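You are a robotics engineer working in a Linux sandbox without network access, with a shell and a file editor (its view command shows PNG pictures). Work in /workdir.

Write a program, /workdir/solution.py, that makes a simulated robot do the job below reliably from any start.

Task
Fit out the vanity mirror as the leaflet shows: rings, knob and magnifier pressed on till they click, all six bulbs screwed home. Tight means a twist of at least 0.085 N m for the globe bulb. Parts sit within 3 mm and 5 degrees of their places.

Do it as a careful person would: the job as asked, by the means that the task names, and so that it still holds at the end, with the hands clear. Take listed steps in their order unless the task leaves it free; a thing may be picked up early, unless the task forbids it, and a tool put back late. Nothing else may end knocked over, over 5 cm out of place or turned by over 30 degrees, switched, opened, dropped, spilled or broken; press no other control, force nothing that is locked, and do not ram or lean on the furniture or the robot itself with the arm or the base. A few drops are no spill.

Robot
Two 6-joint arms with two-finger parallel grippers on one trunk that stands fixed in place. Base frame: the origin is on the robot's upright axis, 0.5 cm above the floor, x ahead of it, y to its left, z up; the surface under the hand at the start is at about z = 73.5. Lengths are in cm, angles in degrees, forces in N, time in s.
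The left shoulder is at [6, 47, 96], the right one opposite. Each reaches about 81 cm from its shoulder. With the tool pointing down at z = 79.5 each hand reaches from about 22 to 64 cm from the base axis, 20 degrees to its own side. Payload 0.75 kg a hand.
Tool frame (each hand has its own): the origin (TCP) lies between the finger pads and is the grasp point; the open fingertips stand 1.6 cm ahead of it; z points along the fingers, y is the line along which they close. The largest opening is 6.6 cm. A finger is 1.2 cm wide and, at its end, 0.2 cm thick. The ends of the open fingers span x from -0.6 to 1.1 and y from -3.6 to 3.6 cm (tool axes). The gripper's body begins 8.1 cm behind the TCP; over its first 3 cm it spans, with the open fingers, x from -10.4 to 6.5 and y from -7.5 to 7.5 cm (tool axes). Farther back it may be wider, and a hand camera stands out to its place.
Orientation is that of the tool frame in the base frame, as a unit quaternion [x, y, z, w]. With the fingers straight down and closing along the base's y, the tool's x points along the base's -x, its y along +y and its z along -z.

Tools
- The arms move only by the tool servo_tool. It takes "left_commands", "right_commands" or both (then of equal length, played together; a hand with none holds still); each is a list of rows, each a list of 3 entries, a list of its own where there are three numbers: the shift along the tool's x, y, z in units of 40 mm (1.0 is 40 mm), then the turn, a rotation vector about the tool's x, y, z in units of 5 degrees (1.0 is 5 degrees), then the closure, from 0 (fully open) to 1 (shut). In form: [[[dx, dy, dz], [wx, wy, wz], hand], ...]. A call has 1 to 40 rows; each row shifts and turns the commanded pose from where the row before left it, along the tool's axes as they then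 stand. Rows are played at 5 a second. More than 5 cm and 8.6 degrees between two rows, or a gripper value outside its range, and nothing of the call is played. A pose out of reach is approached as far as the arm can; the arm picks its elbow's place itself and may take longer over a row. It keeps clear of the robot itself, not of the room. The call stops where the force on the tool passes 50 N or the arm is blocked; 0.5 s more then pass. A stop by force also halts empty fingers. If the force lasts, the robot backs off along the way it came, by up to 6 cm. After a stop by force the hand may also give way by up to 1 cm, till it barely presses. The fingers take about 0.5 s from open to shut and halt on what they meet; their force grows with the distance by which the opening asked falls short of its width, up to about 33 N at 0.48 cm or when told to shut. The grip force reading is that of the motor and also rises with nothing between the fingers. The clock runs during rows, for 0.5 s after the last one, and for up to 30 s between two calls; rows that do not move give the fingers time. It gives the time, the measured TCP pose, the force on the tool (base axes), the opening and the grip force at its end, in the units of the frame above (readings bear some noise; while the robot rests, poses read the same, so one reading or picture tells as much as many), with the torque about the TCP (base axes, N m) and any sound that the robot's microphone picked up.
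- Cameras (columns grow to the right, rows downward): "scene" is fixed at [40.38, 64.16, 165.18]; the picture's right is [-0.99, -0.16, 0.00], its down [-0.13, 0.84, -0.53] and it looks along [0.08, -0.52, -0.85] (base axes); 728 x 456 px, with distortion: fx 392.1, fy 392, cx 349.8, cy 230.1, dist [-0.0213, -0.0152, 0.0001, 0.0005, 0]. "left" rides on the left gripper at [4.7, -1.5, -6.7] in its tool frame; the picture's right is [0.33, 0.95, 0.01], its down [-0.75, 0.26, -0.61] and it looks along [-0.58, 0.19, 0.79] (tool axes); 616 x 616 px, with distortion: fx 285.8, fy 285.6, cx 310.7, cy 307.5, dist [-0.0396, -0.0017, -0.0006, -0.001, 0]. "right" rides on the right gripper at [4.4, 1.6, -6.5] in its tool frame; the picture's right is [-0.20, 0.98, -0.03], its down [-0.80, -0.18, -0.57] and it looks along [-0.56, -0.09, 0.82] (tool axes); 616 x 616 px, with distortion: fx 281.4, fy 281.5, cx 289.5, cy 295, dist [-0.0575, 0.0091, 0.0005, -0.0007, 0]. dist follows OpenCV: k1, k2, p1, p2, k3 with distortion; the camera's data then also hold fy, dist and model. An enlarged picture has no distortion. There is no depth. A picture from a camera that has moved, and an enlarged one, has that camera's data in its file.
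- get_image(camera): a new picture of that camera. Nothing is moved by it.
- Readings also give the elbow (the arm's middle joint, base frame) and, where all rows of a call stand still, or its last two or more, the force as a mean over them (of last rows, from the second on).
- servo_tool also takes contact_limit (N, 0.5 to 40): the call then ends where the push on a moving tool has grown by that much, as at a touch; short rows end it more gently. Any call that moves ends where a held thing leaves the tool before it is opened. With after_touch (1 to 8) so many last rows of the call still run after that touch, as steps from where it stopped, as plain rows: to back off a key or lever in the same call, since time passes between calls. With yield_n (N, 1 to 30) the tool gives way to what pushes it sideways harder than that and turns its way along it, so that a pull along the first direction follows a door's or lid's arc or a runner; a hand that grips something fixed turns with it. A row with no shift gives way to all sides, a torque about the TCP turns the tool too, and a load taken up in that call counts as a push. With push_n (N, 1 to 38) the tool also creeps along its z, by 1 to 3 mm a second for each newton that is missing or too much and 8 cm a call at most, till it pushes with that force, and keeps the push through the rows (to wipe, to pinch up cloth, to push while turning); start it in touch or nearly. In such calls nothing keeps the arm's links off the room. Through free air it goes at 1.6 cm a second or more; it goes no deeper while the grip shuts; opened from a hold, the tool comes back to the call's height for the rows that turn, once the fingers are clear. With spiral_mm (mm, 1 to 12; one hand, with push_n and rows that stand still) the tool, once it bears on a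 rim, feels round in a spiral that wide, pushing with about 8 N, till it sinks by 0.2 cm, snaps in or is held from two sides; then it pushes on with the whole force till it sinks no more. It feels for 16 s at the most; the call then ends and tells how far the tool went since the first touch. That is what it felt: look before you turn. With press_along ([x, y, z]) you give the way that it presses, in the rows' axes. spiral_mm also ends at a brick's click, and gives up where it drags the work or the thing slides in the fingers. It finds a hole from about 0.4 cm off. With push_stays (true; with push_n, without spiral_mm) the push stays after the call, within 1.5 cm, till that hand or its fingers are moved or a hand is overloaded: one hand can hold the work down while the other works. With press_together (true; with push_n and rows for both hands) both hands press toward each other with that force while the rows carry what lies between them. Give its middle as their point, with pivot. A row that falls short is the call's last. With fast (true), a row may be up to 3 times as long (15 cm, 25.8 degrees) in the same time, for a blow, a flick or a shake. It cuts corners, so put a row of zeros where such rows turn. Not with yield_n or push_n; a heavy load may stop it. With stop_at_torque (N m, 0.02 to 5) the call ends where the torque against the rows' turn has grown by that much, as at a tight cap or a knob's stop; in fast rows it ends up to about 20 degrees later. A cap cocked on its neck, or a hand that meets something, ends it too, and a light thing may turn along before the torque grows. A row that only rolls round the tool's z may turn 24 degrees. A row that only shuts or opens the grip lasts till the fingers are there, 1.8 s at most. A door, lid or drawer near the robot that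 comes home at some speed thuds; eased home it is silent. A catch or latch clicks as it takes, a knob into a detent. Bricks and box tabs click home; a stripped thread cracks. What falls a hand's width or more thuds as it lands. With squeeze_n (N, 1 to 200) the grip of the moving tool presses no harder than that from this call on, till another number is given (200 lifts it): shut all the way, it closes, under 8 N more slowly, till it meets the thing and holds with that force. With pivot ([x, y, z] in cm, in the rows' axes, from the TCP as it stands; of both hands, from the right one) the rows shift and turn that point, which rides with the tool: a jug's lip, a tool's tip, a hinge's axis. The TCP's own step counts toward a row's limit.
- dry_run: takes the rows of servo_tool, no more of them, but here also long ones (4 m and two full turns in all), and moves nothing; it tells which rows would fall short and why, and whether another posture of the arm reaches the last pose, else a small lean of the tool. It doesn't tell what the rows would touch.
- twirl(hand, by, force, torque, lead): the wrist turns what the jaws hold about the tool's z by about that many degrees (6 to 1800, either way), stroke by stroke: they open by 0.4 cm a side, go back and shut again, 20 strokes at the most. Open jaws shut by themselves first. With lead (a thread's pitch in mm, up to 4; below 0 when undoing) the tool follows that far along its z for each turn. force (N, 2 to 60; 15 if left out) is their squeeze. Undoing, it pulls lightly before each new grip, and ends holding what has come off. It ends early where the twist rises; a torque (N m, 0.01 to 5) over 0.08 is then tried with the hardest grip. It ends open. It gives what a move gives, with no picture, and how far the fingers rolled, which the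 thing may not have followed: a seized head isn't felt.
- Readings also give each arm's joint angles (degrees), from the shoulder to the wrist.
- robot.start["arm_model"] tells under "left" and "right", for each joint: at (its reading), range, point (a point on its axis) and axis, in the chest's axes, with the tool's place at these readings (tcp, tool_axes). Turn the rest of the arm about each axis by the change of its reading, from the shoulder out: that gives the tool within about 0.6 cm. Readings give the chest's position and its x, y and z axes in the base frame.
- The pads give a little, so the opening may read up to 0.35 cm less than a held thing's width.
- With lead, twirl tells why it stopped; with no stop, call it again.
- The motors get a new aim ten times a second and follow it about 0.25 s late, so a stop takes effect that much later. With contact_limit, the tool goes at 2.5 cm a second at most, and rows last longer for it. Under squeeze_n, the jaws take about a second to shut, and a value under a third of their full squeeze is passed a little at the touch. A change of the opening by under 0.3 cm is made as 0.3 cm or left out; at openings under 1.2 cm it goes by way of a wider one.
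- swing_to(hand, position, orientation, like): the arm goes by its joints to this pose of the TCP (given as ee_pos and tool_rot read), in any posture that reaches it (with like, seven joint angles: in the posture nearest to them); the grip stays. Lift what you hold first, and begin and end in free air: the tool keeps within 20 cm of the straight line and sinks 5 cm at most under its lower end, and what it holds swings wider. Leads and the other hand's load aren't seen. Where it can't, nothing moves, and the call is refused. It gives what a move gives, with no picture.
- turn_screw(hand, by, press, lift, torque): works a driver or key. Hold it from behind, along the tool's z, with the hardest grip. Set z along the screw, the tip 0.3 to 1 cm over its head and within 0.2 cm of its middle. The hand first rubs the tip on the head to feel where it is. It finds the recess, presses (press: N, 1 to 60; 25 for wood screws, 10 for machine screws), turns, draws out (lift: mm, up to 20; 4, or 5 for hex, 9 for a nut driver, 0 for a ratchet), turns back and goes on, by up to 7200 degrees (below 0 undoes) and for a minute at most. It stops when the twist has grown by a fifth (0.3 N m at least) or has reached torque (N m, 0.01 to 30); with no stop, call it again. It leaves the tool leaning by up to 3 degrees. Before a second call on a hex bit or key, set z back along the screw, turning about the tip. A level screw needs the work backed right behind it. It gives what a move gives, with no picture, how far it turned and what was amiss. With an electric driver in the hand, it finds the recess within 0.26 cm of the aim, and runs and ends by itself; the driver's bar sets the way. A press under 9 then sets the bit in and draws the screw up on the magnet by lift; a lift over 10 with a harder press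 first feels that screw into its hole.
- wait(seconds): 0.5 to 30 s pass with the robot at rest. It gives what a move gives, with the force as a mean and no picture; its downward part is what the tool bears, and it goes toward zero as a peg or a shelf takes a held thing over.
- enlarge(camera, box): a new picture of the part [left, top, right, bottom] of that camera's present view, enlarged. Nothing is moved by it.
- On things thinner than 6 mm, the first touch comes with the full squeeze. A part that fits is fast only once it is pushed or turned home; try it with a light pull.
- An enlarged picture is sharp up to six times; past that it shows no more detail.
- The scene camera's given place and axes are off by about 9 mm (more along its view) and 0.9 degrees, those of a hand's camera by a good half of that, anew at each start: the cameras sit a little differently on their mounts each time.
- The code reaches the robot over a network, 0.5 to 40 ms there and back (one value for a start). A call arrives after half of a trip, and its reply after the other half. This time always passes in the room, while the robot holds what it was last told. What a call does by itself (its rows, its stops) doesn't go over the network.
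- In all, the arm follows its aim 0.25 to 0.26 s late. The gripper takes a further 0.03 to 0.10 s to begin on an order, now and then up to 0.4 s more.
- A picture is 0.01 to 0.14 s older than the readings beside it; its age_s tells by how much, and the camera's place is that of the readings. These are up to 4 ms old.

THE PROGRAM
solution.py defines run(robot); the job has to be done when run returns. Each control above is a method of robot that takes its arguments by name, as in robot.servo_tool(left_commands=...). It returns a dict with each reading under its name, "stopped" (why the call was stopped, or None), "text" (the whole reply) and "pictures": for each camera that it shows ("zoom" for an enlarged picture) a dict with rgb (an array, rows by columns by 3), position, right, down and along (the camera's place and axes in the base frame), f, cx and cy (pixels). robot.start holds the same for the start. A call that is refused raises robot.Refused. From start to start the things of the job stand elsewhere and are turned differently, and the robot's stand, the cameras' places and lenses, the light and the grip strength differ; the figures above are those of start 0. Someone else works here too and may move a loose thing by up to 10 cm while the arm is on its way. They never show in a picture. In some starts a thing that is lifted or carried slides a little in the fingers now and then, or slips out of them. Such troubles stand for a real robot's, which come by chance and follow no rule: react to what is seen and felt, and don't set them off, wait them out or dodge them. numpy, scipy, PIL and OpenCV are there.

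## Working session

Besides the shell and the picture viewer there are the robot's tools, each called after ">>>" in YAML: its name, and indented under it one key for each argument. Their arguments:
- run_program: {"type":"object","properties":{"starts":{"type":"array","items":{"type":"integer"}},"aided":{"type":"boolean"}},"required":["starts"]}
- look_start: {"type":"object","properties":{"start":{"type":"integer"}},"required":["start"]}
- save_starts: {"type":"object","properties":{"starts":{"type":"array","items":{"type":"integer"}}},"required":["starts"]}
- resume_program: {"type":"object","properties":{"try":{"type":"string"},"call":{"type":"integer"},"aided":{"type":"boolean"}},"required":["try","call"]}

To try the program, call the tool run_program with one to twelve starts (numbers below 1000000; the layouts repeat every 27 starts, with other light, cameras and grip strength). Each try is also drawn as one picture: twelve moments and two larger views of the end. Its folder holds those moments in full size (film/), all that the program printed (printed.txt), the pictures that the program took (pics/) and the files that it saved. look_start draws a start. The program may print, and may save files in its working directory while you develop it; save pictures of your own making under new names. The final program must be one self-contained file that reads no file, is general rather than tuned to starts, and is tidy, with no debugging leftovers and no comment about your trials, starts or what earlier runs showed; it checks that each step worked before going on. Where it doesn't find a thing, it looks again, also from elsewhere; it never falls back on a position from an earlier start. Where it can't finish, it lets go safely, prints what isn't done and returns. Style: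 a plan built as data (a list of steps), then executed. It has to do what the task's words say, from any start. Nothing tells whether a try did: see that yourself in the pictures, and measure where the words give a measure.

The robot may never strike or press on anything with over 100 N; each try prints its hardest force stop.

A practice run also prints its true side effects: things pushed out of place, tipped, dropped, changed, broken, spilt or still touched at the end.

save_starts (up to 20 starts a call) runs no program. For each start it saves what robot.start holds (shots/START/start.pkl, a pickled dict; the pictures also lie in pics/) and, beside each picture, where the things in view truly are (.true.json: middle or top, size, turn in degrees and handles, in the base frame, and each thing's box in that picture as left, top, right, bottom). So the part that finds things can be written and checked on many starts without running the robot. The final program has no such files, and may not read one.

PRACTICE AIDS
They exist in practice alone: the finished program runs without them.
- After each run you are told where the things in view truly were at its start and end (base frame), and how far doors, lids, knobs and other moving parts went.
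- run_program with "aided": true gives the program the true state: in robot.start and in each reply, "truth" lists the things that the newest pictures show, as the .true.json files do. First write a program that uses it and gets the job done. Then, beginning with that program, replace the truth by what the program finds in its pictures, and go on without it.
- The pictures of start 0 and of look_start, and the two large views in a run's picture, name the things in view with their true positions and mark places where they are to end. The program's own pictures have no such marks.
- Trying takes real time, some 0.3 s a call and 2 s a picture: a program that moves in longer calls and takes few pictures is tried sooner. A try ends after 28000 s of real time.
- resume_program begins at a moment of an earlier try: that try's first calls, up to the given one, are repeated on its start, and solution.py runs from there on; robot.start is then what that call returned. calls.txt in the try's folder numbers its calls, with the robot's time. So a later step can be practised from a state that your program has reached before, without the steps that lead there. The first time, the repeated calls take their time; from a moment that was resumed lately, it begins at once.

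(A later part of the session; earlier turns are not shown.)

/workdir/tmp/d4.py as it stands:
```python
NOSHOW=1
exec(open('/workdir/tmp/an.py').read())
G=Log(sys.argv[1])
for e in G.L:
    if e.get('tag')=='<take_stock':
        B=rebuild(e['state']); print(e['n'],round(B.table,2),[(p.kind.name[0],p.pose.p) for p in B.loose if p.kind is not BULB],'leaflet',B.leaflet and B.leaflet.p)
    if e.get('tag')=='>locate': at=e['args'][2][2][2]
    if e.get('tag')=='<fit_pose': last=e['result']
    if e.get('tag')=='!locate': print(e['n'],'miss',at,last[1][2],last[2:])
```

```bash
cd /workdir && cat src/h_routes.py src/i_fitter.py src/j_run.py
```

```text
# ---------------------------------------------------------------- choosing holds and routes

LEANS, LONG_LEANS, YAWS = (0, 10, 20, 30, 38, 45, 52), tuple(range(24, 61, 4)), np.arange(0.0, 360.0, 15.0)
TIP_CORNERS = np.array([[-0.095, 0.0, TIP_AHEAD], [0.945, 0.0, TIP_AHEAD]])
ON_THE_GLASS = np.transpose(combinations((-3.5, 0.0, 3.5), (-1.5, 3.0, 7.5), (0.0,)))
RELAY_PRICE, DETOUR_PRICE, FARTHEST_REACH, DRAG = 6.0, 40.0, 76.0, 4.0
# How much nearer to the fingertips a part is taken, how much room is kept over other things, and the price.
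BOLDNESS = [(0.0, 0.2, 0.0), (0.5, 0.2, 2.5), (0.9, 0.2, 4.5), (0.7, -0.1, 7.0), (0.9, -0.4, 9.0)]


@dataclass
class Move:
    """An arm takes a part by `hold`, its tool pose in the part's frame, to a seat or to the pose `relay`."""
    cost: float
    arm: Arm
    part: Part
    hold: Pose
    relay: Pose = None


def anchored(rotations, own_point, position):
    """The tool poses with these rotations that have a point of their own at this position."""
    return Pose(rotations, position - (rotations @ own_point[..., None])[..., 0])


def hovering(tools):
    return tools.shifted(1.5 * Z - 3.5 * tools.R[..., 2])


def lean_of(tools):
    return np.degrees(np.arccos(np.clip(-tools.R[..., 2, 2], -1.0, 1.0)))


def holds_on(kind, pose, towards=YAWS, stretch=0.0):
    """The tool poses that grip a part which lies like this, in the part's frame. With `stretch` they take it
    that much nearer to the fingertips and lean more."""
    leans = LONG_LEANS if stretch else LEANS
    if kind is BULB:
        rotations = leaning(pose.p, *combinations(towards, leans, range(0, 360, 10 if stretch else 20))).R
        holds = pose.inverse() @ anchored(rotations, np.array([0.35, 0.0, 0.3 + stretch]), pose.p)
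        return holds[np.abs(holds.R[:, 2, 1]) < 0.7 + 0.16 * stretch * (holds.R[:, 2, 2] < 0.3)]
    towards, leans = combinations(towards, (-30, -15) + leans)
    holds = anchored(leaning(pose.p, towards, leans).R, [0.42, 0.0, 1.2] + 0.004 * leans[:, None] * X, np.zeros(3))
    return holds.shifted(Z * ((0.2 + 0.3 * stretch) * kind.height - holds(TIP_CORNERS)[..., 2:].min(1)))


def efforts(arm, tools, opening, terrain):
    """How awkward it is to come down to each of these tool poses; infinite where it can't be done."""
    leans = lean_of(tools)
    costs = np.where(leans < 66.0, arm.strain(tools) + (leans / 35.0) ** 2 + 6.0 * ramp(leans, 45.0, 66.0) ** 2, np.inf)
    for more in (lambda poses: 0.3 * arm.strain(poses.shifted(6.0 * Z)), lambda poses: terrain.cramp(poses, opening),
                 lambda poses: 0.5 * terrain.cramp(hovering(poses), FULL_OPENING),
                 lambda poses: 0.05 * arm.strain(hovering(poses))):
        usable = np.isfinite(costs)
        costs[usable] += more(tools[usable])
    return costs


def some_usable(holds, costs, count):
    """The cheapest of the holds, and others spread evenly over all that are usable."""
    order = np.argsort(costs)[:np.isfinite(costs).sum()]
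    chosen = order[np.unique((np.linspace(0.0, 0.999, count) ** 2 * len(order)).astype(int))] if len(order) else order
    return holds[chosen], costs[chosen]


class Router:
    """Finds the easiest way to bring a part to a step's seat: straight, or by laying it down once between."""

    def __init__(self, bench, step):
        self.bench, self.kind, self.terrain = bench, step.kind, bench.terrain()
        self.seats = upright(bench.mirror(step.seat) + Z * step.kind.resting, YAWS)

    def seating(self, arm, holds, slack=0.0):
        """The effort of seating the part by each hold, for each yaw. A bulb's base has to face the camera,
        and there should be room to turn it on."""
        base = -holds.R[:, 2]
        fitting = (base[:, 0] > 0.55 - slack) & (np.abs(base[:, 1]) < 0.35 + slack) | (self.kind is not BULB)
        costs, tools = np.full((len(base), len(YAWS)), np.inf), self.seats @ holds[fitting][:, None]
        blindness = self.bench.blindness(arm, tools.shifted(3.0 * Z))
        costs[fitting] = efforts(arm, tools, self.kind.opening, self.terrain) + blindness
        return np.clip(np.roll(costs, 1, axis=1) - 1.5, costs, costs + 2.5) if self.kind is BULB else costs

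    def seating_rotation(self, arm):
        """The tool's rotation in which the arm seats most easily what it carries."""
        hold = arm.load.pose.inverse()
        costs = self.seating(arm, hold[None], slack=0.15)[0]
        if not np.isfinite(costs).any():
            raise Trouble(f"the {self.kind.name} sits badly in the fingers")
        return (self.seats[costs.argmin()] @ hold).R

    def lying_at(self, place):
        position, yaws = place + Z * self.kind.lying, YAWS[::2]
        return bulb_at(position, yaws, LYING_TILT) if self.kind is BULB else upright(position, yaws)

    def free_places(self):
        bench = self.bench
        bare = (self.terrain.layers[::2, ::2, 0] < bench.table + 0.1) & (bench.on_table > 0)
        free = cv2.erode(np.uint8(bare), disc(6.5 / CELL))[::6, ::6] > 0
        places = [place for place in chart_points(bench.table)[::6, ::6][free]
                  if 25.0 < min(radius(hand, place) for hand in SIDE) < 58.0]
        return places[::len(places) // 24 + 1] + [place for place in bench.mirror(ON_THE_GLASS)
                                                  if all(norm(flat(part.pose.p - place)) > 9.0 for part in bench.loose)]

    def picks_of(self, part, plan=None):
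        """For each arm that can take the part, usable holds and their efforts. Where there are few, bolder
        ones are added."""
        picks = []
        for arm in self.bench.arms:
            outwards = outward(arm.hand, part.pose.p) + np.arange(-60.0, 61.0, 4.0)
            for stretch, headroom, price in BOLDNESS * (radius(arm.hand, part.pose.p) < FARTHEST_REACH):
                holds = holds_on(self.kind, part.pose, outwards if stretch else YAWS, stretch)
                costs = price + efforts(arm, part.pose @ holds, self.kind.opening, self.bench.terrain(part, plan, headroom))
                usable = np.isfinite(costs)
                picks += [(arm, part, holds[usable], costs[usable])] * bool(usable.any())
                if usable.sum() > (20 if self.kind is BULB else 0):
                    break
        return picks

    def best_move(self):
        """Parts that lie at the seat, or that the finished mirror would wall in, are taken first. None if no
        part can be gripped."""
        parts = [part for part in self.bench.loose if part.kind is self.kind]
        finished = [replace(step, placed=True, done=True) for step in self.bench.plan]
        walled_in = [part for part in parts if all(costs.min() > 9.0 for *_, costs in self.picks_of(part, finished))]
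        at_seat = [part for part in parts if norm(flat(part.pose.p - self.seats.p[0])) < 2.0 * self.kind.radius + 1.0]
        for some in (at_seat, walled_in, parts):
            moves = [move for move in self.moves(some) if move.cost < (np.inf if some is parts else DETOUR_PRICE)]
            if moves:
                return min(moves, key=lambda move: move.cost)
        return None

    def best_nip(self):
        """How an arm can best nip the near side of a flat part on the table, to drag it nearer."""
        bench, kind, moves = self.bench, self.kind, []
        parts = [part for part in bench.loose if part.kind is kind and part.pose.p[2] < bench.table + 1.0]
        shorts, turns, leans = combinations(np.arange(-0.3, 0.7 * kind.radius, 0.05), range(-15, 16, 3), range(40, 59))
        nips = anchored(leaning(Z, turns, leans).R, TIP_CORNERS[0], (kind.height - 0.2) * Z - shorts[:, None] * X)
        for arm, part in itertools.product(bench.arms, parts):
            facing, terrain = upright(part.pose.p, outward(arm.hand, part.pose.p)), bench.terrain(without=part)
            costs = 30.0 * shorts + sum(arm.strain(tools) + terrain.cramp(tools, kind.opening)
                                        for tools in (facing @ nips, facing @ nips.shifted(-DRAG * X)))
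            moves.append(Move(costs.min(), arm, part, part.pose.inverse() @ facing @ nips[costs.argmin()]))
        if not any(np.isfinite(move.cost) for move in moves):
            raise Trouble(f"no {kind.name} lies where it can be taken")
        return min(moves, key=lambda move: move.cost)

    def moves(self, parts):
        picks, moves = [pick for part in parts for pick in self.picks_of(part)], []
        for arm, part, holds, costs in picks:
            costs = costs + self.seating(arm, holds).min(1)
            moves.append(Move(costs.min(), arm, part, holds[costs.argmin()]))
        if picks and min(move.cost for move in moves) > RELAY_PRICE + 3.0:
            onward = self.onward()
            for arm, part, holds, costs in sorted(picks, key=lambda pick: pick[3].min())[:4]:
                moves += self.relays(arm, part, *some_usable(holds, costs, 100), onward)
        return moves

    def onward(self):
        """For each free place, the ways in which the part can lie there and the effort from there to its seat."""
        holds, onward = holds_on(self.kind, self.lying_at(np.zeros(3))[0]), []
        usable = [(arm, *some_usable(holds, self.seating(arm, holds).min(1), 120)) for arm in self.bench.arms]
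        if not any(len(seating) for _, _, seating in usable):
            raise Trouble(f"the {self.kind.name}'s place is out of reach")
        for place in self.free_places():
            poses = self.lying_at(place)
            costs = np.full(len(poses.p), DETOUR_PRICE + 0.3 * norm(place - self.seats.p[0]))
            for arm, own, seating in usable:
                picking = efforts(arm, poses[:, None] @ own, self.kind.opening, self.terrain)
                costs = np.minimum(costs, np.min(picking + seating, axis=1, initial=np.inf))
            onward.append((poses, costs))
        return onward

    def relays(self, arm, part, holds, picking, onward):
        moves = []
        for poses, rest in onward:
            costs = picking + efforts(arm, poses[:, None] @ holds, self.kind.opening, self.terrain) + rest[:, None]
            lie, hold = np.unravel_index(costs.argmin(), costs.shape)
            moves.append(Move(costs.min() + RELAY_PRICE, arm, part, holds[hold], poses[lie]))
        return moves

    def resting_place(self, arm):
        """The pose in which the arm can lay down most easily what it carries; where that has slid far in the
        fingers, a little higher or tilted."""
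        hold, spins = arm.load.pose.inverse(), upright(np.zeros(3), YAWS[::2])
        lies = [self.lying_at(place)[:, None] @ spins for place in self.free_places()]
        for lift, tilt in ((0.0, 0.0), (0.5, 0.0), (0.5, 20.0), (0.5, -20.0), (1.2, 0.0), (1.2, 40.0), (1.2, -40.0)):
            poses = [lie.shifted(Z * lift) @ Pose(turn(hold.R[:, 1] * tilt), np.zeros(3)) for lie in lies]
            costs = np.array([efforts(arm, pose @ hold, self.kind.opening, self.terrain) for pose in poses])
            if np.isfinite(costs).any():
                place, *lie = np.unravel_index(costs.argmin(), costs.shape)
                return poses[place][tuple(lie)]
        raise Trouble(f"there is no room to lay the {self.kind.name} down")


# ---------------------------------------------------------------- fitting the parts

PRESSING_OPENINGS = {KNOB: 1.2, MAGNIFIER: 2.0, RING: 2.8}
GLOBE_ON_AXIS, SINKING = np.array([0.12, 0.0, 0.1]), THREAD_PITCH / 360.0
RUNNING_SQUEEZE, TIGHTENING_SQUEEZE, TWIST_WANTED = 4.5, 12, 0.17


def swivelled(view, load, tool):
    """The few poses that match the view best, of all into which a part can turn and slide between the pads."""
    kind, own = load.kind, load.pose
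    if kind is BULB:
        globe = best_shift(view, globe_contours, tool @ own, tool.R.T[::2], 1.0)
        globe = fit_pose(view, globe_contours, tool @ own, spread([0.2] * 3, [0.1] * 3), start=globe).pose
        marks = range(-30, 31, 5)
        poses = [globe @ Pose(turn(by), np.zeros(3)) for by in np.transpose(combinations(marks, marks, (0,)))]
    else:
        middle, square = Z * kind.height / 2.0, turn_between(own.R[:, 2], own.R[:, 2] * [1, 0, 1]) @ own.R
        poses = [tool @ anchored(turn(Y * by) @ square, middle, own(middle) * [1, 0, 1]) for by in range(-48, 49, 6)]
        poses = [best_shift(view, kind.raised_contours, pose, tool.R.T[::2], 1.2) for pose in poses]
    counts = np.array([len(gather(view, pose, kind.raised_contours(view, pose))[0]) for pose in poses])
    merits = [contrast(view, kind.raised_contours, pose, np.zeros((1, 3)), 4.0)[0] for pose in poses]
    return [poses[k] for k in np.argsort(merits * ramp(counts, 0.0, 0.7 * counts.max()))[-10:]]


def strokes(angle, span):
    """Rolls, back and on, that together turn by this angle and stay within the span."""
    count = math.ceil(angle / (span[1] - span[0]))
    stroke = angle / count
    return [(np.clip(-0.5 * stroke, span[0], span[1] - stroke), stroke)] + [(-stroke, stroke)] * (count - 1)


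class Fitter(Bench):
    """The moves by which parts are brought to the mirror and made fast."""

    # ------------------------------------------------------------ getting about

    def travel(self, arm, goal):
        """Brings the tool down to a pose, by the shortest of some ways that clears everything."""
        body = [finger_points(arm.opening), GRIPPER_BODY] + (arm.load.outside() if arm.load else [])
        body, terrain, ways = np.concatenate(body), self.terrain(), []
        for level in (8.0, 12.0, 17.0, 23.0):
            start, end = (arm.raised(pose, max(self.table + level - pose.p[2], 0.0)) for pose in (arm.pose, goal))
            first, last = arm.joints(start), arm.joints(end)
            for stops in ([first, last], [first, HOME + WAIST * first[0], HOME + WAIST * last[0], last]):
                path = [q for ends in zip(stops, stops[1:]) for q in arm.arc(*ends)]
                hazard = terrain.hazard(np.array([self.calibration.tool(arm.hand, q)(body) for q in path]))
                ways.append((hazard + 0.02 * (len(path) + level), start, path))
        _, start, path = min(ways, key=lambda way: way[0])
        if norm(start.p - arm.pose.p) > 0.3:
            arm.glide(start, 2.5)
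        arm.move(path + path[-1:])
        arm.jump(arm.command)
        arm.glide(goal, 2.0)

    def go_home(self, arm):
        if not arm.at_home:
            self.travel(arm, self.calibration.tool(arm.hand, HOME))

    def make_way_for(self, arm):
        self.go_home(next(other for other in self.arms if other is not arm))

    def come_over(self, arm, goal):
        """Comes to well above a pose on the mirror, and looks at the mirror from where the camera overlooks it."""
        back = -unit(flat(goal.R[:, 2])) * min(10.0 * math.tan(math.radians(max(lean_of(goal) - 15.0, 0.0))), 7.0)
        lookouts = [arm.raised(goal.shifted(share * back), 5.0) for share in (1.0, 0.5, 0.0)]
        self.make_way_for(arm)
        self.travel(arm, min(lookouts, key=lambda pose: np.isinf(arm.strain(pose)) or pose.p[2] < lookouts[-1].p[2] - 0.5))
< truncated lines 264-376 >
...e_load(arm, view)
        rotation = turn_between(goal.R @ arm.load.pose.R[:, 2], pose.R[:, 2]) @ goal.R
        place = np.r_[pose.p[:2], self.support_under(pose.p) + height]
        arm.settle(anchored(rotation, arm.load.pose.p, place - 0.1 * Z))
        self.loose.append(Part(kind, Pose(pose.R, np.r_[arm.carried().pose.p[:2], place[2]])))
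        self.release(arm, kind)

    def release(self, arm, kind):
        posture = arm.q
        arm.grip(kind.opening)
        arm.load = None
        arm.centre(posture)
        arm.follow(arm.line(hovering(arm.pose), 1.5), free=False)
        self.calibration.loosen_mirror(0.1, 0.3)

    # ------------------------------------------------------------ putting on

    def put_on(self, arm, step):
        """Slides the carried part onto its peg or socket and lets go. Where it lands on the rim it is felt into
        place, unless it is so far off that it would tip in the fingers; then it is set down anew."""
        kind, step.askew = step.kind, False
        planned, allowance = Router(self, step).seating_rotation(arm), np.zeros(3)

        def over(height):
            rotation = turn_between(planned @ arm.load.pose.R[:, 2], Z) @ planned
            return anchored(rotation, arm.load.pose.p, self.mirror(step.seat) + allowance + Z * height)

        def offset():
            return arm.carried().pose.p - self.mirror(step.seat)

        for near_enough in np.linspace(0.09, 0.22, 9):
            if angle_between(planned @ arm.load.pose.R[:, 2], Z) > 4.0:
                planned = Router(self, step).seating_rotation(arm)
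            self.come_over(arm, over(kind.entering + 2.0))
            arm.glide(over(kind.entering + 2.0))
            self.sight_mirror(arm)
            arm.follow(arm.line(over(kind.entering - 0.5), 1.0), free=False)
            for _ in range(2 * (kind is BULB)):
                if kind.entering - 0.35 < offset()[2] < kind.entering:
                    arm.follow(arm.line(over(kind.entering - 0.5), 1.0), free=False)
            if offset()[2] < kind.entering - 0.28:
                arm.follow(arm.line(over(kind.resting - 0.2), 0.5), free=False)
            begun = offset()[2] < kind.entering + (0.3 if norm(offset()[:2]) < near_enough else -0.28)
            allowance = np.clip(allowance - 0.45 * flat(offset()), -0.2, 0.2)
            if kind is not BULB and begun and offset()[2] > kind.resting + 0.25:
                arm.feel_round()
                self.calibration.loosen_mirror(0.1, 0.3)
            self.calibration.loosen_mirror(0.05, 0.15)
            if offset()[2] < kind.resting + 0.5:
                self.sight_mirror(arm, insisting=False)
            step.placed = self.clicked or offset()[2] < kind.resting + 0.35 and norm(offset()[:2]) < 0.4
            if step.placed:
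                if kind is BULB:
                    self.start_thread(arm, step)
                return self.release(arm, kind)
            arm.back_off(kind.entering + 4.5 - offset()[2])
            self.sight_mirror(arm, insisting=False)
        raise Trouble(f"the {kind.name} does not go on")

    def start_thread(self, arm, step):
        """Turns the carried bulb a little about its axis, as far as there is room, so that it can't lift out."""
        globe = np.r_[arm.carried().pose.p[:2], self.mirror.p[2] + BULB.resting - 0.3]
        tools = anchored(spin(-Z, np.arange(0.0, 29.0, 4.0)) @ arm.pose.R, arm.load.pose.p, globe)
        costs = efforts(arm, tools, BULB.opening, self.terrain_before(step))
        count = np.argmin(np.r_[costs[1:] < costs[0] + 4.5, False])
        if count:
            arm.follow(arm.line(tools[count], 0.5), free=False)

    def bring(self, step):
        """Brings a part to the step's seat, laying it down between if one hold doesn't get it there."""
        for leniency in np.linspace(0.0, 1.0, 10) ** 2:
            move = Router(self, step).best_move()
            if move is None:
                self.draw_near(step)
            elif self.pick(move, leniency):
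                if move.relay is None:
                    return self.put_on(move.arm, step)
                self.lay_down(move.arm, move.relay)
        raise Trouble(f"no {step.kind.name} could be brought to its place")

    # ------------------------------------------------------------ making fast

    def press(self, step):
        """Presses a part down with the fingertips, harder and harder, till it clicks."""
        opening, rise = PRESSING_OPENINGS[step.kind], Z * (step.kind.resting + step.kind.height)
        towards, leans = combinations(YAWS, LEANS)
        tips = TIP_CORNERS[1] - 0.52 * X * (leans[:, None] == 0.0)
        tools, terrain = anchored(leaning(rise, towards, leans).R, tips, self.mirror(step.seat) + rise), self.terrain()
        costs = np.array([efforts(arm, tools.shifted(0.8 * Z), opening, terrain) + arm.at_home
                          + self.blindness(arm, tools.shifted(3.0 * Z)) for arm in self.arms])
        if not np.isfinite(costs).any():
            raise Trouble(f"the {step.kind.name} is out of reach")
        which, k = np.unravel_index(costs.argmin(), costs.shape)
        arm = self.arms[which]

        def over(height):
            return anchored(tools.R[k], tips[k], self.mirror(step.seat) + rise + Z * height)

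        view = self.come_over(arm, over(2.0))
        seated = self.mirror @ upright(step.seat + Z * step.kind.resting)
        fit = fit_pose(view, step.kind.raised_contours, seated, spread([0.1] * 3, [1.0] * 3), (4, 3, 2, 2))
        step.askew = fit.support < 0.48
        if step.askew:
            raise Trouble(f"the {step.kind.name} sits askew")
        arm.grip(opening)
        for near_enough in (0.3, 0.3, 0.4, np.inf):
            path = arm.line(over(-0.15), 1.0)
            arm.follow(path + path[-1:] * 2, free=False)
            if norm(flat(arm.pose(tips[k]) - seated.p)) < near_enough:
                break
            arm.back_off(4.0)
        touching, unloaded = arm.command, arm.force
        for force in range(6, 48, 4):
            if self.clicked or arm.stopped or arm.force[2] > 42.0:
                break
            lacking = np.clip(force * Z - (arm.force - unloaded), -6.0, 6.0)
            arm.send([arm.command + arm.bear_down(arm.pose(tips[k]), -lacking)] * 4)
        arm.send([0.5 * (touching + arm.command), touching])
        arm.back_off(3.0)
        self.calibration.loosen_mirror(0.15, 0.5)
        if not self.clicked:
            raise Trouble(f"the {step.kind.name} did not click")

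    def screwing_pose(self, step):
        """The arm and tool rotation for turning a bulb, how far the tool can roll to each side, and how widely
        the fingers can open meanwhile."""
        terrain, rolls, choices = self.terrain_before(step), np.arange(-168.0, 169.0, 6.0), []
        globe, middle = self.mirror(step.seat) + Z * SCREWED_HOME, len(rolls) // 2
        for arm in self.arms:
            towards, leans = combinations(outward(arm.hand, globe) + np.arange(-45, 46, 15), (0, 8, *range(15, 51, 5)))
            tools = anchored(leaning(globe, towards[:, None], leans[:, None], rolls).R, GLOBE_ON_AXIS, globe)
            costs = efforts(arm, tools, BULB.opening, terrain)
            costs[(np.abs(tools.R[..., 2, 1]) > 0.27) | (costs > costs[:, middle, None] + 3.5)] = np.inf
            for k in np.flatnonzero(np.isfinite(costs[:, middle])):
                back, on = (np.argmax(np.isinf(np.r_[side, np.inf])) for side in (costs[k, middle::-1], costs[k, middle:]))
                span, stroke = (rolls[middle - back + 1], rolls[middle + on - 1]), tools[k, middle - back + 1:middle + on]
                if span[1] - span[0] >= 30.0:
                    slowness = 150.0 / ((span[1] - span[0]) * math.cos(math.radians(leans[k])))
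                    opening = max([BULB.opening] + [wide for wide in (5.7, 6.2) if terrain.cramp(stroke, wide).max() <= 2.0])
                    choices.append((costs[k, middle] + slowness + arm.at_home, arm, tools.R[k, middle], span, opening))
        if not choices:
            raise Trouble("the bulb is out of reach")
        return min(choices, key=lambda choice: choice[0])[1:]

    def bulb_height(self, arm, step, expected):
        view = self.sight_mirror(arm)
        globe = upright(self.mirror(step.seat) + Z * expected)
        start = best_shift(view, globe_contours, globe, [Z, np.zeros(3)], 0.8, 1.5)
        fit = fit_pose(view, globe_contours, start, spread(0.04, 0.04, 0.3, [0.1] * 3), (5, 3, 2, 2))
        if fit.support < 0.4:
            raise Trouble("the bulb is not in its socket")
        return fit.pose.p[2] - self.mirror.p[2]

    def screw(self, step):
        """Runs a bulb down with a light grip, looking between rounds how far it has sunk, and ends when it
        sinks no more and has taken the wanted twist."""
        arm, rotation, (low, high), opening = self.screwing_pose(step)
        upright_share, squeeze = -rotation[2, 2], RUNNING_SQUEEZE
        spare = 120.0 + 220.0 * norm(flat(rotation[:, 2]))

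        def at(height):
            return anchored(rotation, GLOBE_ON_AXIS, self.mirror(step.seat) + Z * height)

        self.come_over(arm, at(BULB.resting + 2.0))
        arm.grip(FULL_OPENING)
        arm.glide(hovering(at(BULB.resting)))
        height = self.bulb_height(arm, step, BULB.resting)
        for _ in range(9):
            left = max(height - SCREWED_HOME, 0.0) / SINKING
            ending = left < 140.0
            angle = left + spare if ending else min(left - 50.0, 660.0)
            span = (max(low, -30.0), min(high - 6.0, 24.0)) if ending else (low, high)
            way_in = arm.line(at(height - 0.5 * min(angle, left) * SINKING), 1.0)
            arm.grip(opening)
            arm.follow(way_in)
            rolled = upright_share * self.turn_bulb(arm, way_in[-1], strokes(angle / upright_share, span), opening, squeeze)
            twist = upright_share * self.tighten(arm, TWIST_WANTED / upright_share) if ending else 0.0
            sinking = min(rolled, left) * SINKING
            self.wind_back(arm, way_in[-1], SIDE[arm.hand] * (arm.joints(at(height)) - arm.q)[5], opening)
            arm.follow(arm.line(hovering(at(BULB.resting)), 1.5), free=False)
            arm.jump(arm.command)
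            arm.grip(FULL_OPENING)
            self.calibration.loosen_mirror(0.15, 0.6)
            before, height = height, self.bulb_height(arm, step, height - sinking)
            held_back = (angle if ending else rolled) * SINKING - (before - height)
            if held_back > 0.045 and height < SCREWED_HOME + 0.15 and twist >= 0.75 * TWIST_WANTED:
                return
            squeeze += 2.5 * (not ending and held_back > 0.6 * sinking)
        raise Trouble("the bulb does not get tight")

    @staticmethod
    def wind_back(arm, posture, angle, opening):
        """Opens the fingers and rolls them round the globe without touching it."""
        arm.grip(opening, RUNNING_SQUEEZE)
        arm.centre(posture)
        arm.roll(angle, opening, RUNNING_SQUEEZE)
        arm.centre(posture)

    def turn_bulb(self, arm, posture, rolls, opening, squeeze):
        """Plays the strokes, and tells how far the shut fingers rolled before the bulb stayed behind."""
        rolled = 0.0
        for back, on in rolls:
            self.wind_back(arm, posture, back, opening)
            if not arm.roll(on, 0.0, squeeze):
                break
            if arm.opening < 1.5 * GLOBE_RADIUS:
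                raise Trouble("the fingers missed the bulb")
            rolled += on
        return rolled

    @staticmethod
    def tighten(arm, wanted):
        """Rolls on a little at a time with a firm grip, and tells the greatest torque that it met."""
        torque = 0.0
        for _ in range(5):
            arm.roll(2.0, 0.0, TIGHTENING_SQUEEZE)
            torque = max(torque, -arm.torque @ arm.pose.R[:, 2])
            if torque >= wanted:
                break
        return torque

    # ------------------------------------------------------------ the plan

    def recover(self):
        """Lays down what is still carried, takes the hands clear and looks over the table again."""
        self.setbacks += 1
        for arm in self.arms:
            arm.shunned += [] if arm.at_home else [arm.q]
        self.let_go()
        self.survey()

    def let_go(self):
        """Lays down what the hands hold, unless it is stuck where it is, and takes them home."""
        for arm in sorted(self.arms, key=lambda arm: arm.at_home):
            if arm.load and arm.load.kind.fills(arm.opening) and arm.stops_in_a_row < 3:
                self.lay_down(arm, Router(self, Step(arm.load.kind, np.zeros(3))).resting_place(arm))
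            arm.load = None
            arm.open_to(max(arm.opening + 1.6, 3.4))
            self.go_home(arm)
            arm.grip(FULL_OPENING)

    def make_plan(self):
        """The leaflet's steps in their order; of the sockets, those farthest from the bulbs' arm come first."""
        bulbs = [part.pose.p for part in self.loose if part.kind is BULB]
        hand = min(SIDE, key=lambda side: sum(radius(side, place) for place in bulbs))
        sockets = sorted(SOCKETS, key=lambda socket: -radius(hand, self.mirror(socket)))
        return ([Step(KNOB, THIN_PEG), Step(MAGNIFIER, THICK_PEG)]
                + [Step(RING, socket) for socket in sockets] + [Step(BULB, socket) for socket in sockets])

    def begin_afresh(self):
        self.setbacks = 0
        for arm in self.arms:
            arm.shunned, arm.clicked = [], False

    def carry_out(self, step):
        if any(arm.load for arm in self.arms):
            raise Trouble("a hand is still full")
        if not step.placed:
            self.bring(step)
        if step.kind is BULB:
            self.screw(step)
        elif not self.clicked:
            self.press(step)
        step.done = True


def attempt(action, robot):
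    """Runs an action and tells whether it worked. A picture that can't be made sense of is a setback, too."""
    try:
        action()
        return True
    except (Trouble, robot.Refused, ValueError, IndexError, cv2.error) as trouble:
        print(f"Setback: {trouble}")
        return False


def run(robot):
    fitter = Fitter(robot)
    if not any(attempt(fitter.get_to_know, robot) for _ in range(2)):
        print("Not done: nothing was fitted.")
        return
    fitter.plan = fitter.make_plan()
    for step in fitter.plan:
        if any(other.seat is step.seat and not other.done for other in fitter.plan[:fitter.plan.index(step)]):
            continue
        fitter.begin_afresh()
        for _ in range(7):
            if attempt(lambda: fitter.carry_out(step), robot):
                break
            attempt(fitter.recover, robot)
    for _ in range(3):
        if attempt(fitter.let_go, robot):
            break
    undone = [step.kind.name for step in fitter.plan if not step.done]
    print(f"Not done: {', '.join(undone)}." if undone else "The mirror is fitted out.")
```

```bash
cd /workdir && cat tmp/an.py tmp/c7.py exp/dev.py; python tmp/d4.py 058_start417
```

```text
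exec(open('/workdir/tmp/off.py').read())
exec(open('/workdir/exp/help.py').read())
class Log:
    def __init__(s,run):
        d=run if '/' in run else (glob.glob(f'/workdir/runs/{run}')+sorted(glob.glob(f'/workdir/runs/{run}*')))[0]; s.dir=d
        s.L=pickle.load(open(d+'/log.pkl','rb')); s.calls={e['n']:e for e in s.L if e['call'] not in('note','start')}
    def notes(s,tag): return [(i,e) for i,e in enumerate(s.L) if e.get('tag')==tag]
    def bench(s,st): return rebuild(st)
    def view(s,B,n):
        e=s.calls[n]; hand=e['kw']['camera']; a=[x for x in B.arms if x.hand==hand][0]; pic=list(unpack(e['r'])['pictures'].values())[0]
        r=next(s.calls[k]['r'] for k in range(n,0,-1) if hand+'_ee_pos' in s.calls[k]['r']); a.clicked=False; a.read(r)
        a.q=refined(hand,a.q,camera_pose(pic)@a.given_mount.inverse(),.02); v=HandView(pic,a); v.place(); v.truth=e['r'].get('truth'); return v
    def lastpic(s,n): return next(k for k in range(n,0,-1) if s.calls[k]['call'] in('get_image','enlarge'))
    def nextpic(s,n): return next(k for k in range(n+1,10**4) if s.calls[k]['call'] in('get_image','enlarge'))
    def show(s,lo=0,hi=1e9,fits=False):
        depth=0; last=(0,0,0,0); m0=0
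        for e in s.L:
            if e['call']=='start' or not lo<=e['n']<=hi: continue
            if e['call']!='note':
                r=e['r']
                if r.get('stopped') or r.get('heard'): print('     ',e['n'],r.get('stopped'),r.get('heard'))
                continue
            t=e['tag']; a=e.get('args'); R=e.get('result')
            if t[0]=='!': print(e['n'],t,e['error'][:50]) if t[1:] not in('carry_out','pick','put_on') else 0
            elif t=='>carry_out': print(e['n'],'==',a[1][1],a[1][2][:2],'t',round(e['t']))
            elif t=='<best_move' and R: print(e['n'],'move',f'{R[1]:.1f}',R[2],R[3][2][2],'lean',round(float(lean_of(P_(R[3][2])@P_(R[4])))),'relay' if R[5] else '',R[5][2] if R[5] else '')
            elif t=='<fit_pose': last=R; fits and print('      fit',f'{R[2]:.2f}',R[3])
            elif t=='<locate': print(e['n'],' locate',f'{last[2]:.2f}',P_(a[2][2]).step_to(P_(R)))
            elif t=='>measure_load': before=part_(a[1][4])
            elif t=='<measure_load': print(e['n'],' load',f'{last[2]:.2f}',last[3],before.pose.step_to(part_(a[1][4]).pose),f'w{a[1][6]:.2f}')
            elif t=='>follow_mirror': m0=e['state']['cal'][44:]; k0=0
            elif t=='<follow_mirror' and lo<e['n']: print(e['n'],' mirror',R,f'{last[2]:.2f}',last[3],e['state']['cal'][44:]-m0)
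            elif t in('<bulb_height','<tighten'): print(e['n'],' ',t[1:],round(R,3),f'{last[2]:.2f}')
            elif t=='<screwing_pose': print(e['n'],' screw',R[0][1],'lean',round(math.degrees(math.acos(-R[1][2,2]))),R[2])
            elif t in('>press','>put_on','>lay_down','>recover'): print(e['n'],' ',t[1:])
if __name__=='__main__' and len(sys.argv)>1 and 'NOSHOW' not in globals():
    G=Log(sys.argv[1]); G.show(*map(int,sys.argv[2:4]))
NOSHOW=1
src=open('/workdir/tmp/c6.py').read().split("if __name__")[0]; exec(src)
G=Log(sys.argv[1]); kind=KINDS[sys.argv[3]]
for n,B,views,T in surveys(G):
    if n<int(sys.argv[2]): continue
    B.take_stock(views); print(n,[(p.kind.name,p.pose.p,round(p.ev,2)) for p in B.loose if p.kind is kind],[t['centre'] for t in T if NAMES.get(t['name']) is kind])
    ev=evidence_of(kind,views,B.supports(),np.ones(CHART_SIZE,bool))
    im=cv2.applyColorMap(np.uint8(np.clip(ev,0,1)*255),cv2.COLORMAP_JET); im[cv2.morphologyEx(B.on_table,cv2.MORPH_GRADIENT,np.ones((2,2)))>0]=255
    ims=[cv2.resize(im[::-1,::-1],(616,390))]
    if len(sys.argv)>4:
        p=np.array([float(sys.argv[4]),float(sys.argv[5]),B.table]); c=cells_of(p); w=ev[c[0]-10:c[0]+11,c[1]-10:c[1]+11]; k=np.array(np.unravel_index(w.argmax(),w.shape))+c-10; p=np.r_[CHART[tuple(k)],B.supports()[tuple(k)]+kind.lying]
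        print(p,w.max(),[round(distinctness(kind,[v],upright(p)),2) for v in nearest_views(views,p)])
        for v in sorted([v for v in views if look_up(v,p[None])[1][0]],key=lambda v:norm(v.pose.p-p))[:5]:
            b=bgr(v); drawfit(b,v,kind.contours,upright(p),(255,0,255)); ims.append(b)
    ims[0]=np.vstack([ims[0],np.zeros((226,616,3),np.uint8)]); montage(ims,'tmp/m0.png',3,.75,[str(i) for i in range(len(ims))]); break


import pickle, time, traceback, sys
np.set_printoptions(precision=2,suppress=True,linewidth=200)
LOG=[]; SPY=[None]
class Spy:
    def __init__(s,robot): s.robot=robot; s.start=robot.start; s.Refused=robot.Refused; s.n=0; s.t=0; s.truth=robot.start.get('truth'); LOG.append(dict(call='start',r=robot.start)); SPY[0]=s
    def __getattr__(s,name):
        def f(**kw):
            r=getattr(s.robot,name)(**kw); s.n+=1; s.last=r; s.t=r.get('t',s.t)
            if r.get('truth'): s.truth=r['truth']
            q=dict(r)
            if name in('get_image','enlarge'): q['pictures']={k:{**v,'rgb':cv2.imencode('.webp',np.asarray(v['rgb'],np.uint8),[cv2.IMWRITE_WEBP_QUALITY,92])[1]} for k,v in q['pictures'].items()}
            else: q.pop('truth',None); q.pop('text',None)
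            LOG.append(dict(call=name,n=s.n,kw=kw,r=q)); return r
        return f
def note(tag,**kw): LOG.append(dict(call='note',tag=tag,n=SPY[0].n,t=SPY[0].t,**kw))
def plain(x):
    if isinstance(x,Pose): return ('Pose',x.R.copy(),x.p.copy())
    if isinstance(x,Fit): return ('Fit',plain(x.pose),x.support,x.matches)
    if isinstance(x,Part): return ('Part',x.kind.name,plain(x.pose))
    if isinstance(x,Step): return ('Step',x.kind.name,x.seat.copy(),x.placed,x.done)
    if isinstance(x,Move): return ('Move',x.cost,x.arm.hand,plain(x.part),plain(x.hold),plain(x.relay))
    if isinstance(x,Arm): return ('Arm',x.hand,x.q.copy(),x.command.copy(),plain(x.load),plain(x.mount),x.opening,x.force.copy(),x.leads.copy(),x.palette and (x.palette.table,x.palette.white),plain(x.given_mount),x.way.copy(),x.closure)
    if isinstance(x,(list,tuple)): return [plain(y) for y in x] if len(x)<20 else None
    if isinstance(x,np.ndarray): return x.copy() if x.size<50 else None
    return x if isinstance(x,(int,float,str,bool,np.floating,np.bool_)) else None
FIT=[None]
def state():
    f=FIT[0]; return dict(cal=f.calibration.state.copy(),cov=f.calibration.covariance.astype(np.float32),arms=plain(f.arms),loose=plain(f.loose),plan=plain(f.plan),on_table=f.on_table is not None and np.packbits(f.on_table),rack=plain(f.rack),leaflet=plain(f.leaflet))
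def trace(owner,name,full=False):
    old=owner[name] if isinstance(owner,dict) else getattr(owner,name); static=not isinstance(owner,dict) and isinstance(owner.__dict__.get(name),staticmethod)
    def new(*a,**k):
        if isinstance(a[0],Bench): FIT[0]=a[0]
        note('>'+name,args=plain(a),state=state() if full else None)
        try: r=old(*a,**k)
        except Exception as e: note('!'+name,error=str(e)); raise
        note('<'+name,args=plain(a),result=plain(r),state=state() if full else None); return r
    if isinstance(owner,dict): owner[name]=new
    else: setattr(owner,name,staticmethod(new) if static else new)
for name in('pick','draw_near','locate','measure_load','lay_down','put_on','press','screw','bulb_height','carry_out','recover','sight_mirror'): trace(Fitter,name,True)
for name in('travel','tighten','screwing_pose','release'): trace(Fitter,name)
for name in('follow_mirror','take_stock'): trace(Bench,name,True)
for name in('line','follow','feel_round'): trace(Arm,name)
trace(Router,'best_move'); trace(globals(),'fit_pose')
final_run=run
def run(robot):
    t0=time.process_time()
    try: (main if 'main' in globals() else final_run)(Spy(robot))
    except Exception: traceback.print_exc(file=sys.stdout)
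    print('calls',SPY[0].n,'pics',sum(e['call'] in('get_image','enlarge') for e in LOG),'t',round(SPY[0].t),'cpu',round(time.process_time()-t0))
    pickle.dump(LOG,open('log.pkl','wb'))
58 74.64 [('r', array([ 51.  , -35.5 ,  74.64])), ('r', array([ 35.5 , -40.5 ,  74.64])), ('r', array([ 57.  , -37.5 ,  74.64])), ('r', array([ 40.5 , -35.5 ,  74.64])), ('r', array([ 59.5 , -28.  ,  74.64])), ('r', array([ 69.  , -41.5 ,  74.64])), ('m', array([ 59.5 , -50.5 ,  74.64])), ('k', array([ 35.  , -31.  ,  74.64]))] leaflet [ 65.5  -13.5   74.64]
158 74.65 [('r', array([ 69.  , -41.5 ,  74.65])), ('r', array([ 50.5 , -35.5 ,  74.65])), ('r', array([ 35.5 , -40.5 ,  74.65])), ('r', array([ 57.  , -37.5 ,  74.65])), ('r', array([ 59.5 , -28.  ,  74.65])), ('m', array([ 47.5 , -18.5 ,  77.25]))] leaflet [ 65.5  -14.    74.65]
163 miss [ 47.5  -18.5   77.25] [ 46.24 -19.28  77.25] (0.24731182795698925, 28)
212 74.65 [('r', array([ 50.5 , -35.5 ,  74.65])), ('r', array([ 35.  , -40.5 ,  74.65])), ('r', array([ 40.5 , -35.5 ,  74.65])), ('r', array([ 57.  , -37.  ,  74.65])), ('r', array([ 59.5 , -28.  ,  74.65])), ('r', array([ 69.  , -41.5 ,  74.65])), ('m', array([ 47.5 , -18.  ,  77.25]))] leaflet [ 65.5  -13.5   74.65]
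279 74.63 [('r', array([ 69.  , -41.5 ,  74.63])), ('m', array([ 49.5 , -48.  ,  74.63])), ('r', array([ 59.5 , -28.5 ,  74.63])), ('r', array([ 40.5 , -35.5 ,  74.63])), ('r', array([ 57.  , -37.  ,  74.63])), ('r', array([ 35.5 , -41.  ,  74.63])), ('r', array([ 50.5 , -35.5 ,  74.63]))] leaflet [ 65.5  -14.    74.63]
527 miss [ 69.   -41.5   74.63] [ 66.79 -39.73  74.63] (0.056, 8)
577 74.65 [] leaflet [ 65.5  -17.5   74.65]
623 74.65 [] leaflet [ 65.5  -17.5   74.65]
669 74.66 [] leaflet [ 65.5  -17.    74.66]
715 74.67 [] leaflet [ 65.5  -17.5   74.67]
761 74.67 [('r', array([ 44.5 , -19.  ,  77.27]))] leaflet [ 65.5  -17.5   74.67]
766 miss [ 44.5  -19.    77.27] [ 46.24 -20.66  77.29] (0.856, 117)
815 74.67 [('r', array([31.5 , 23.  , 76.77]))] leaflet [ 65.5  -17.    74.67]
820 miss [31.5  23.   76.77] [30.94 22.42 76.74] (0.14224137931034483, 19)
869 74.67 [('r', array([31.5 , 22.5 , 76.77]))] leaflet [ 65.5  -17.5   74.67]
```

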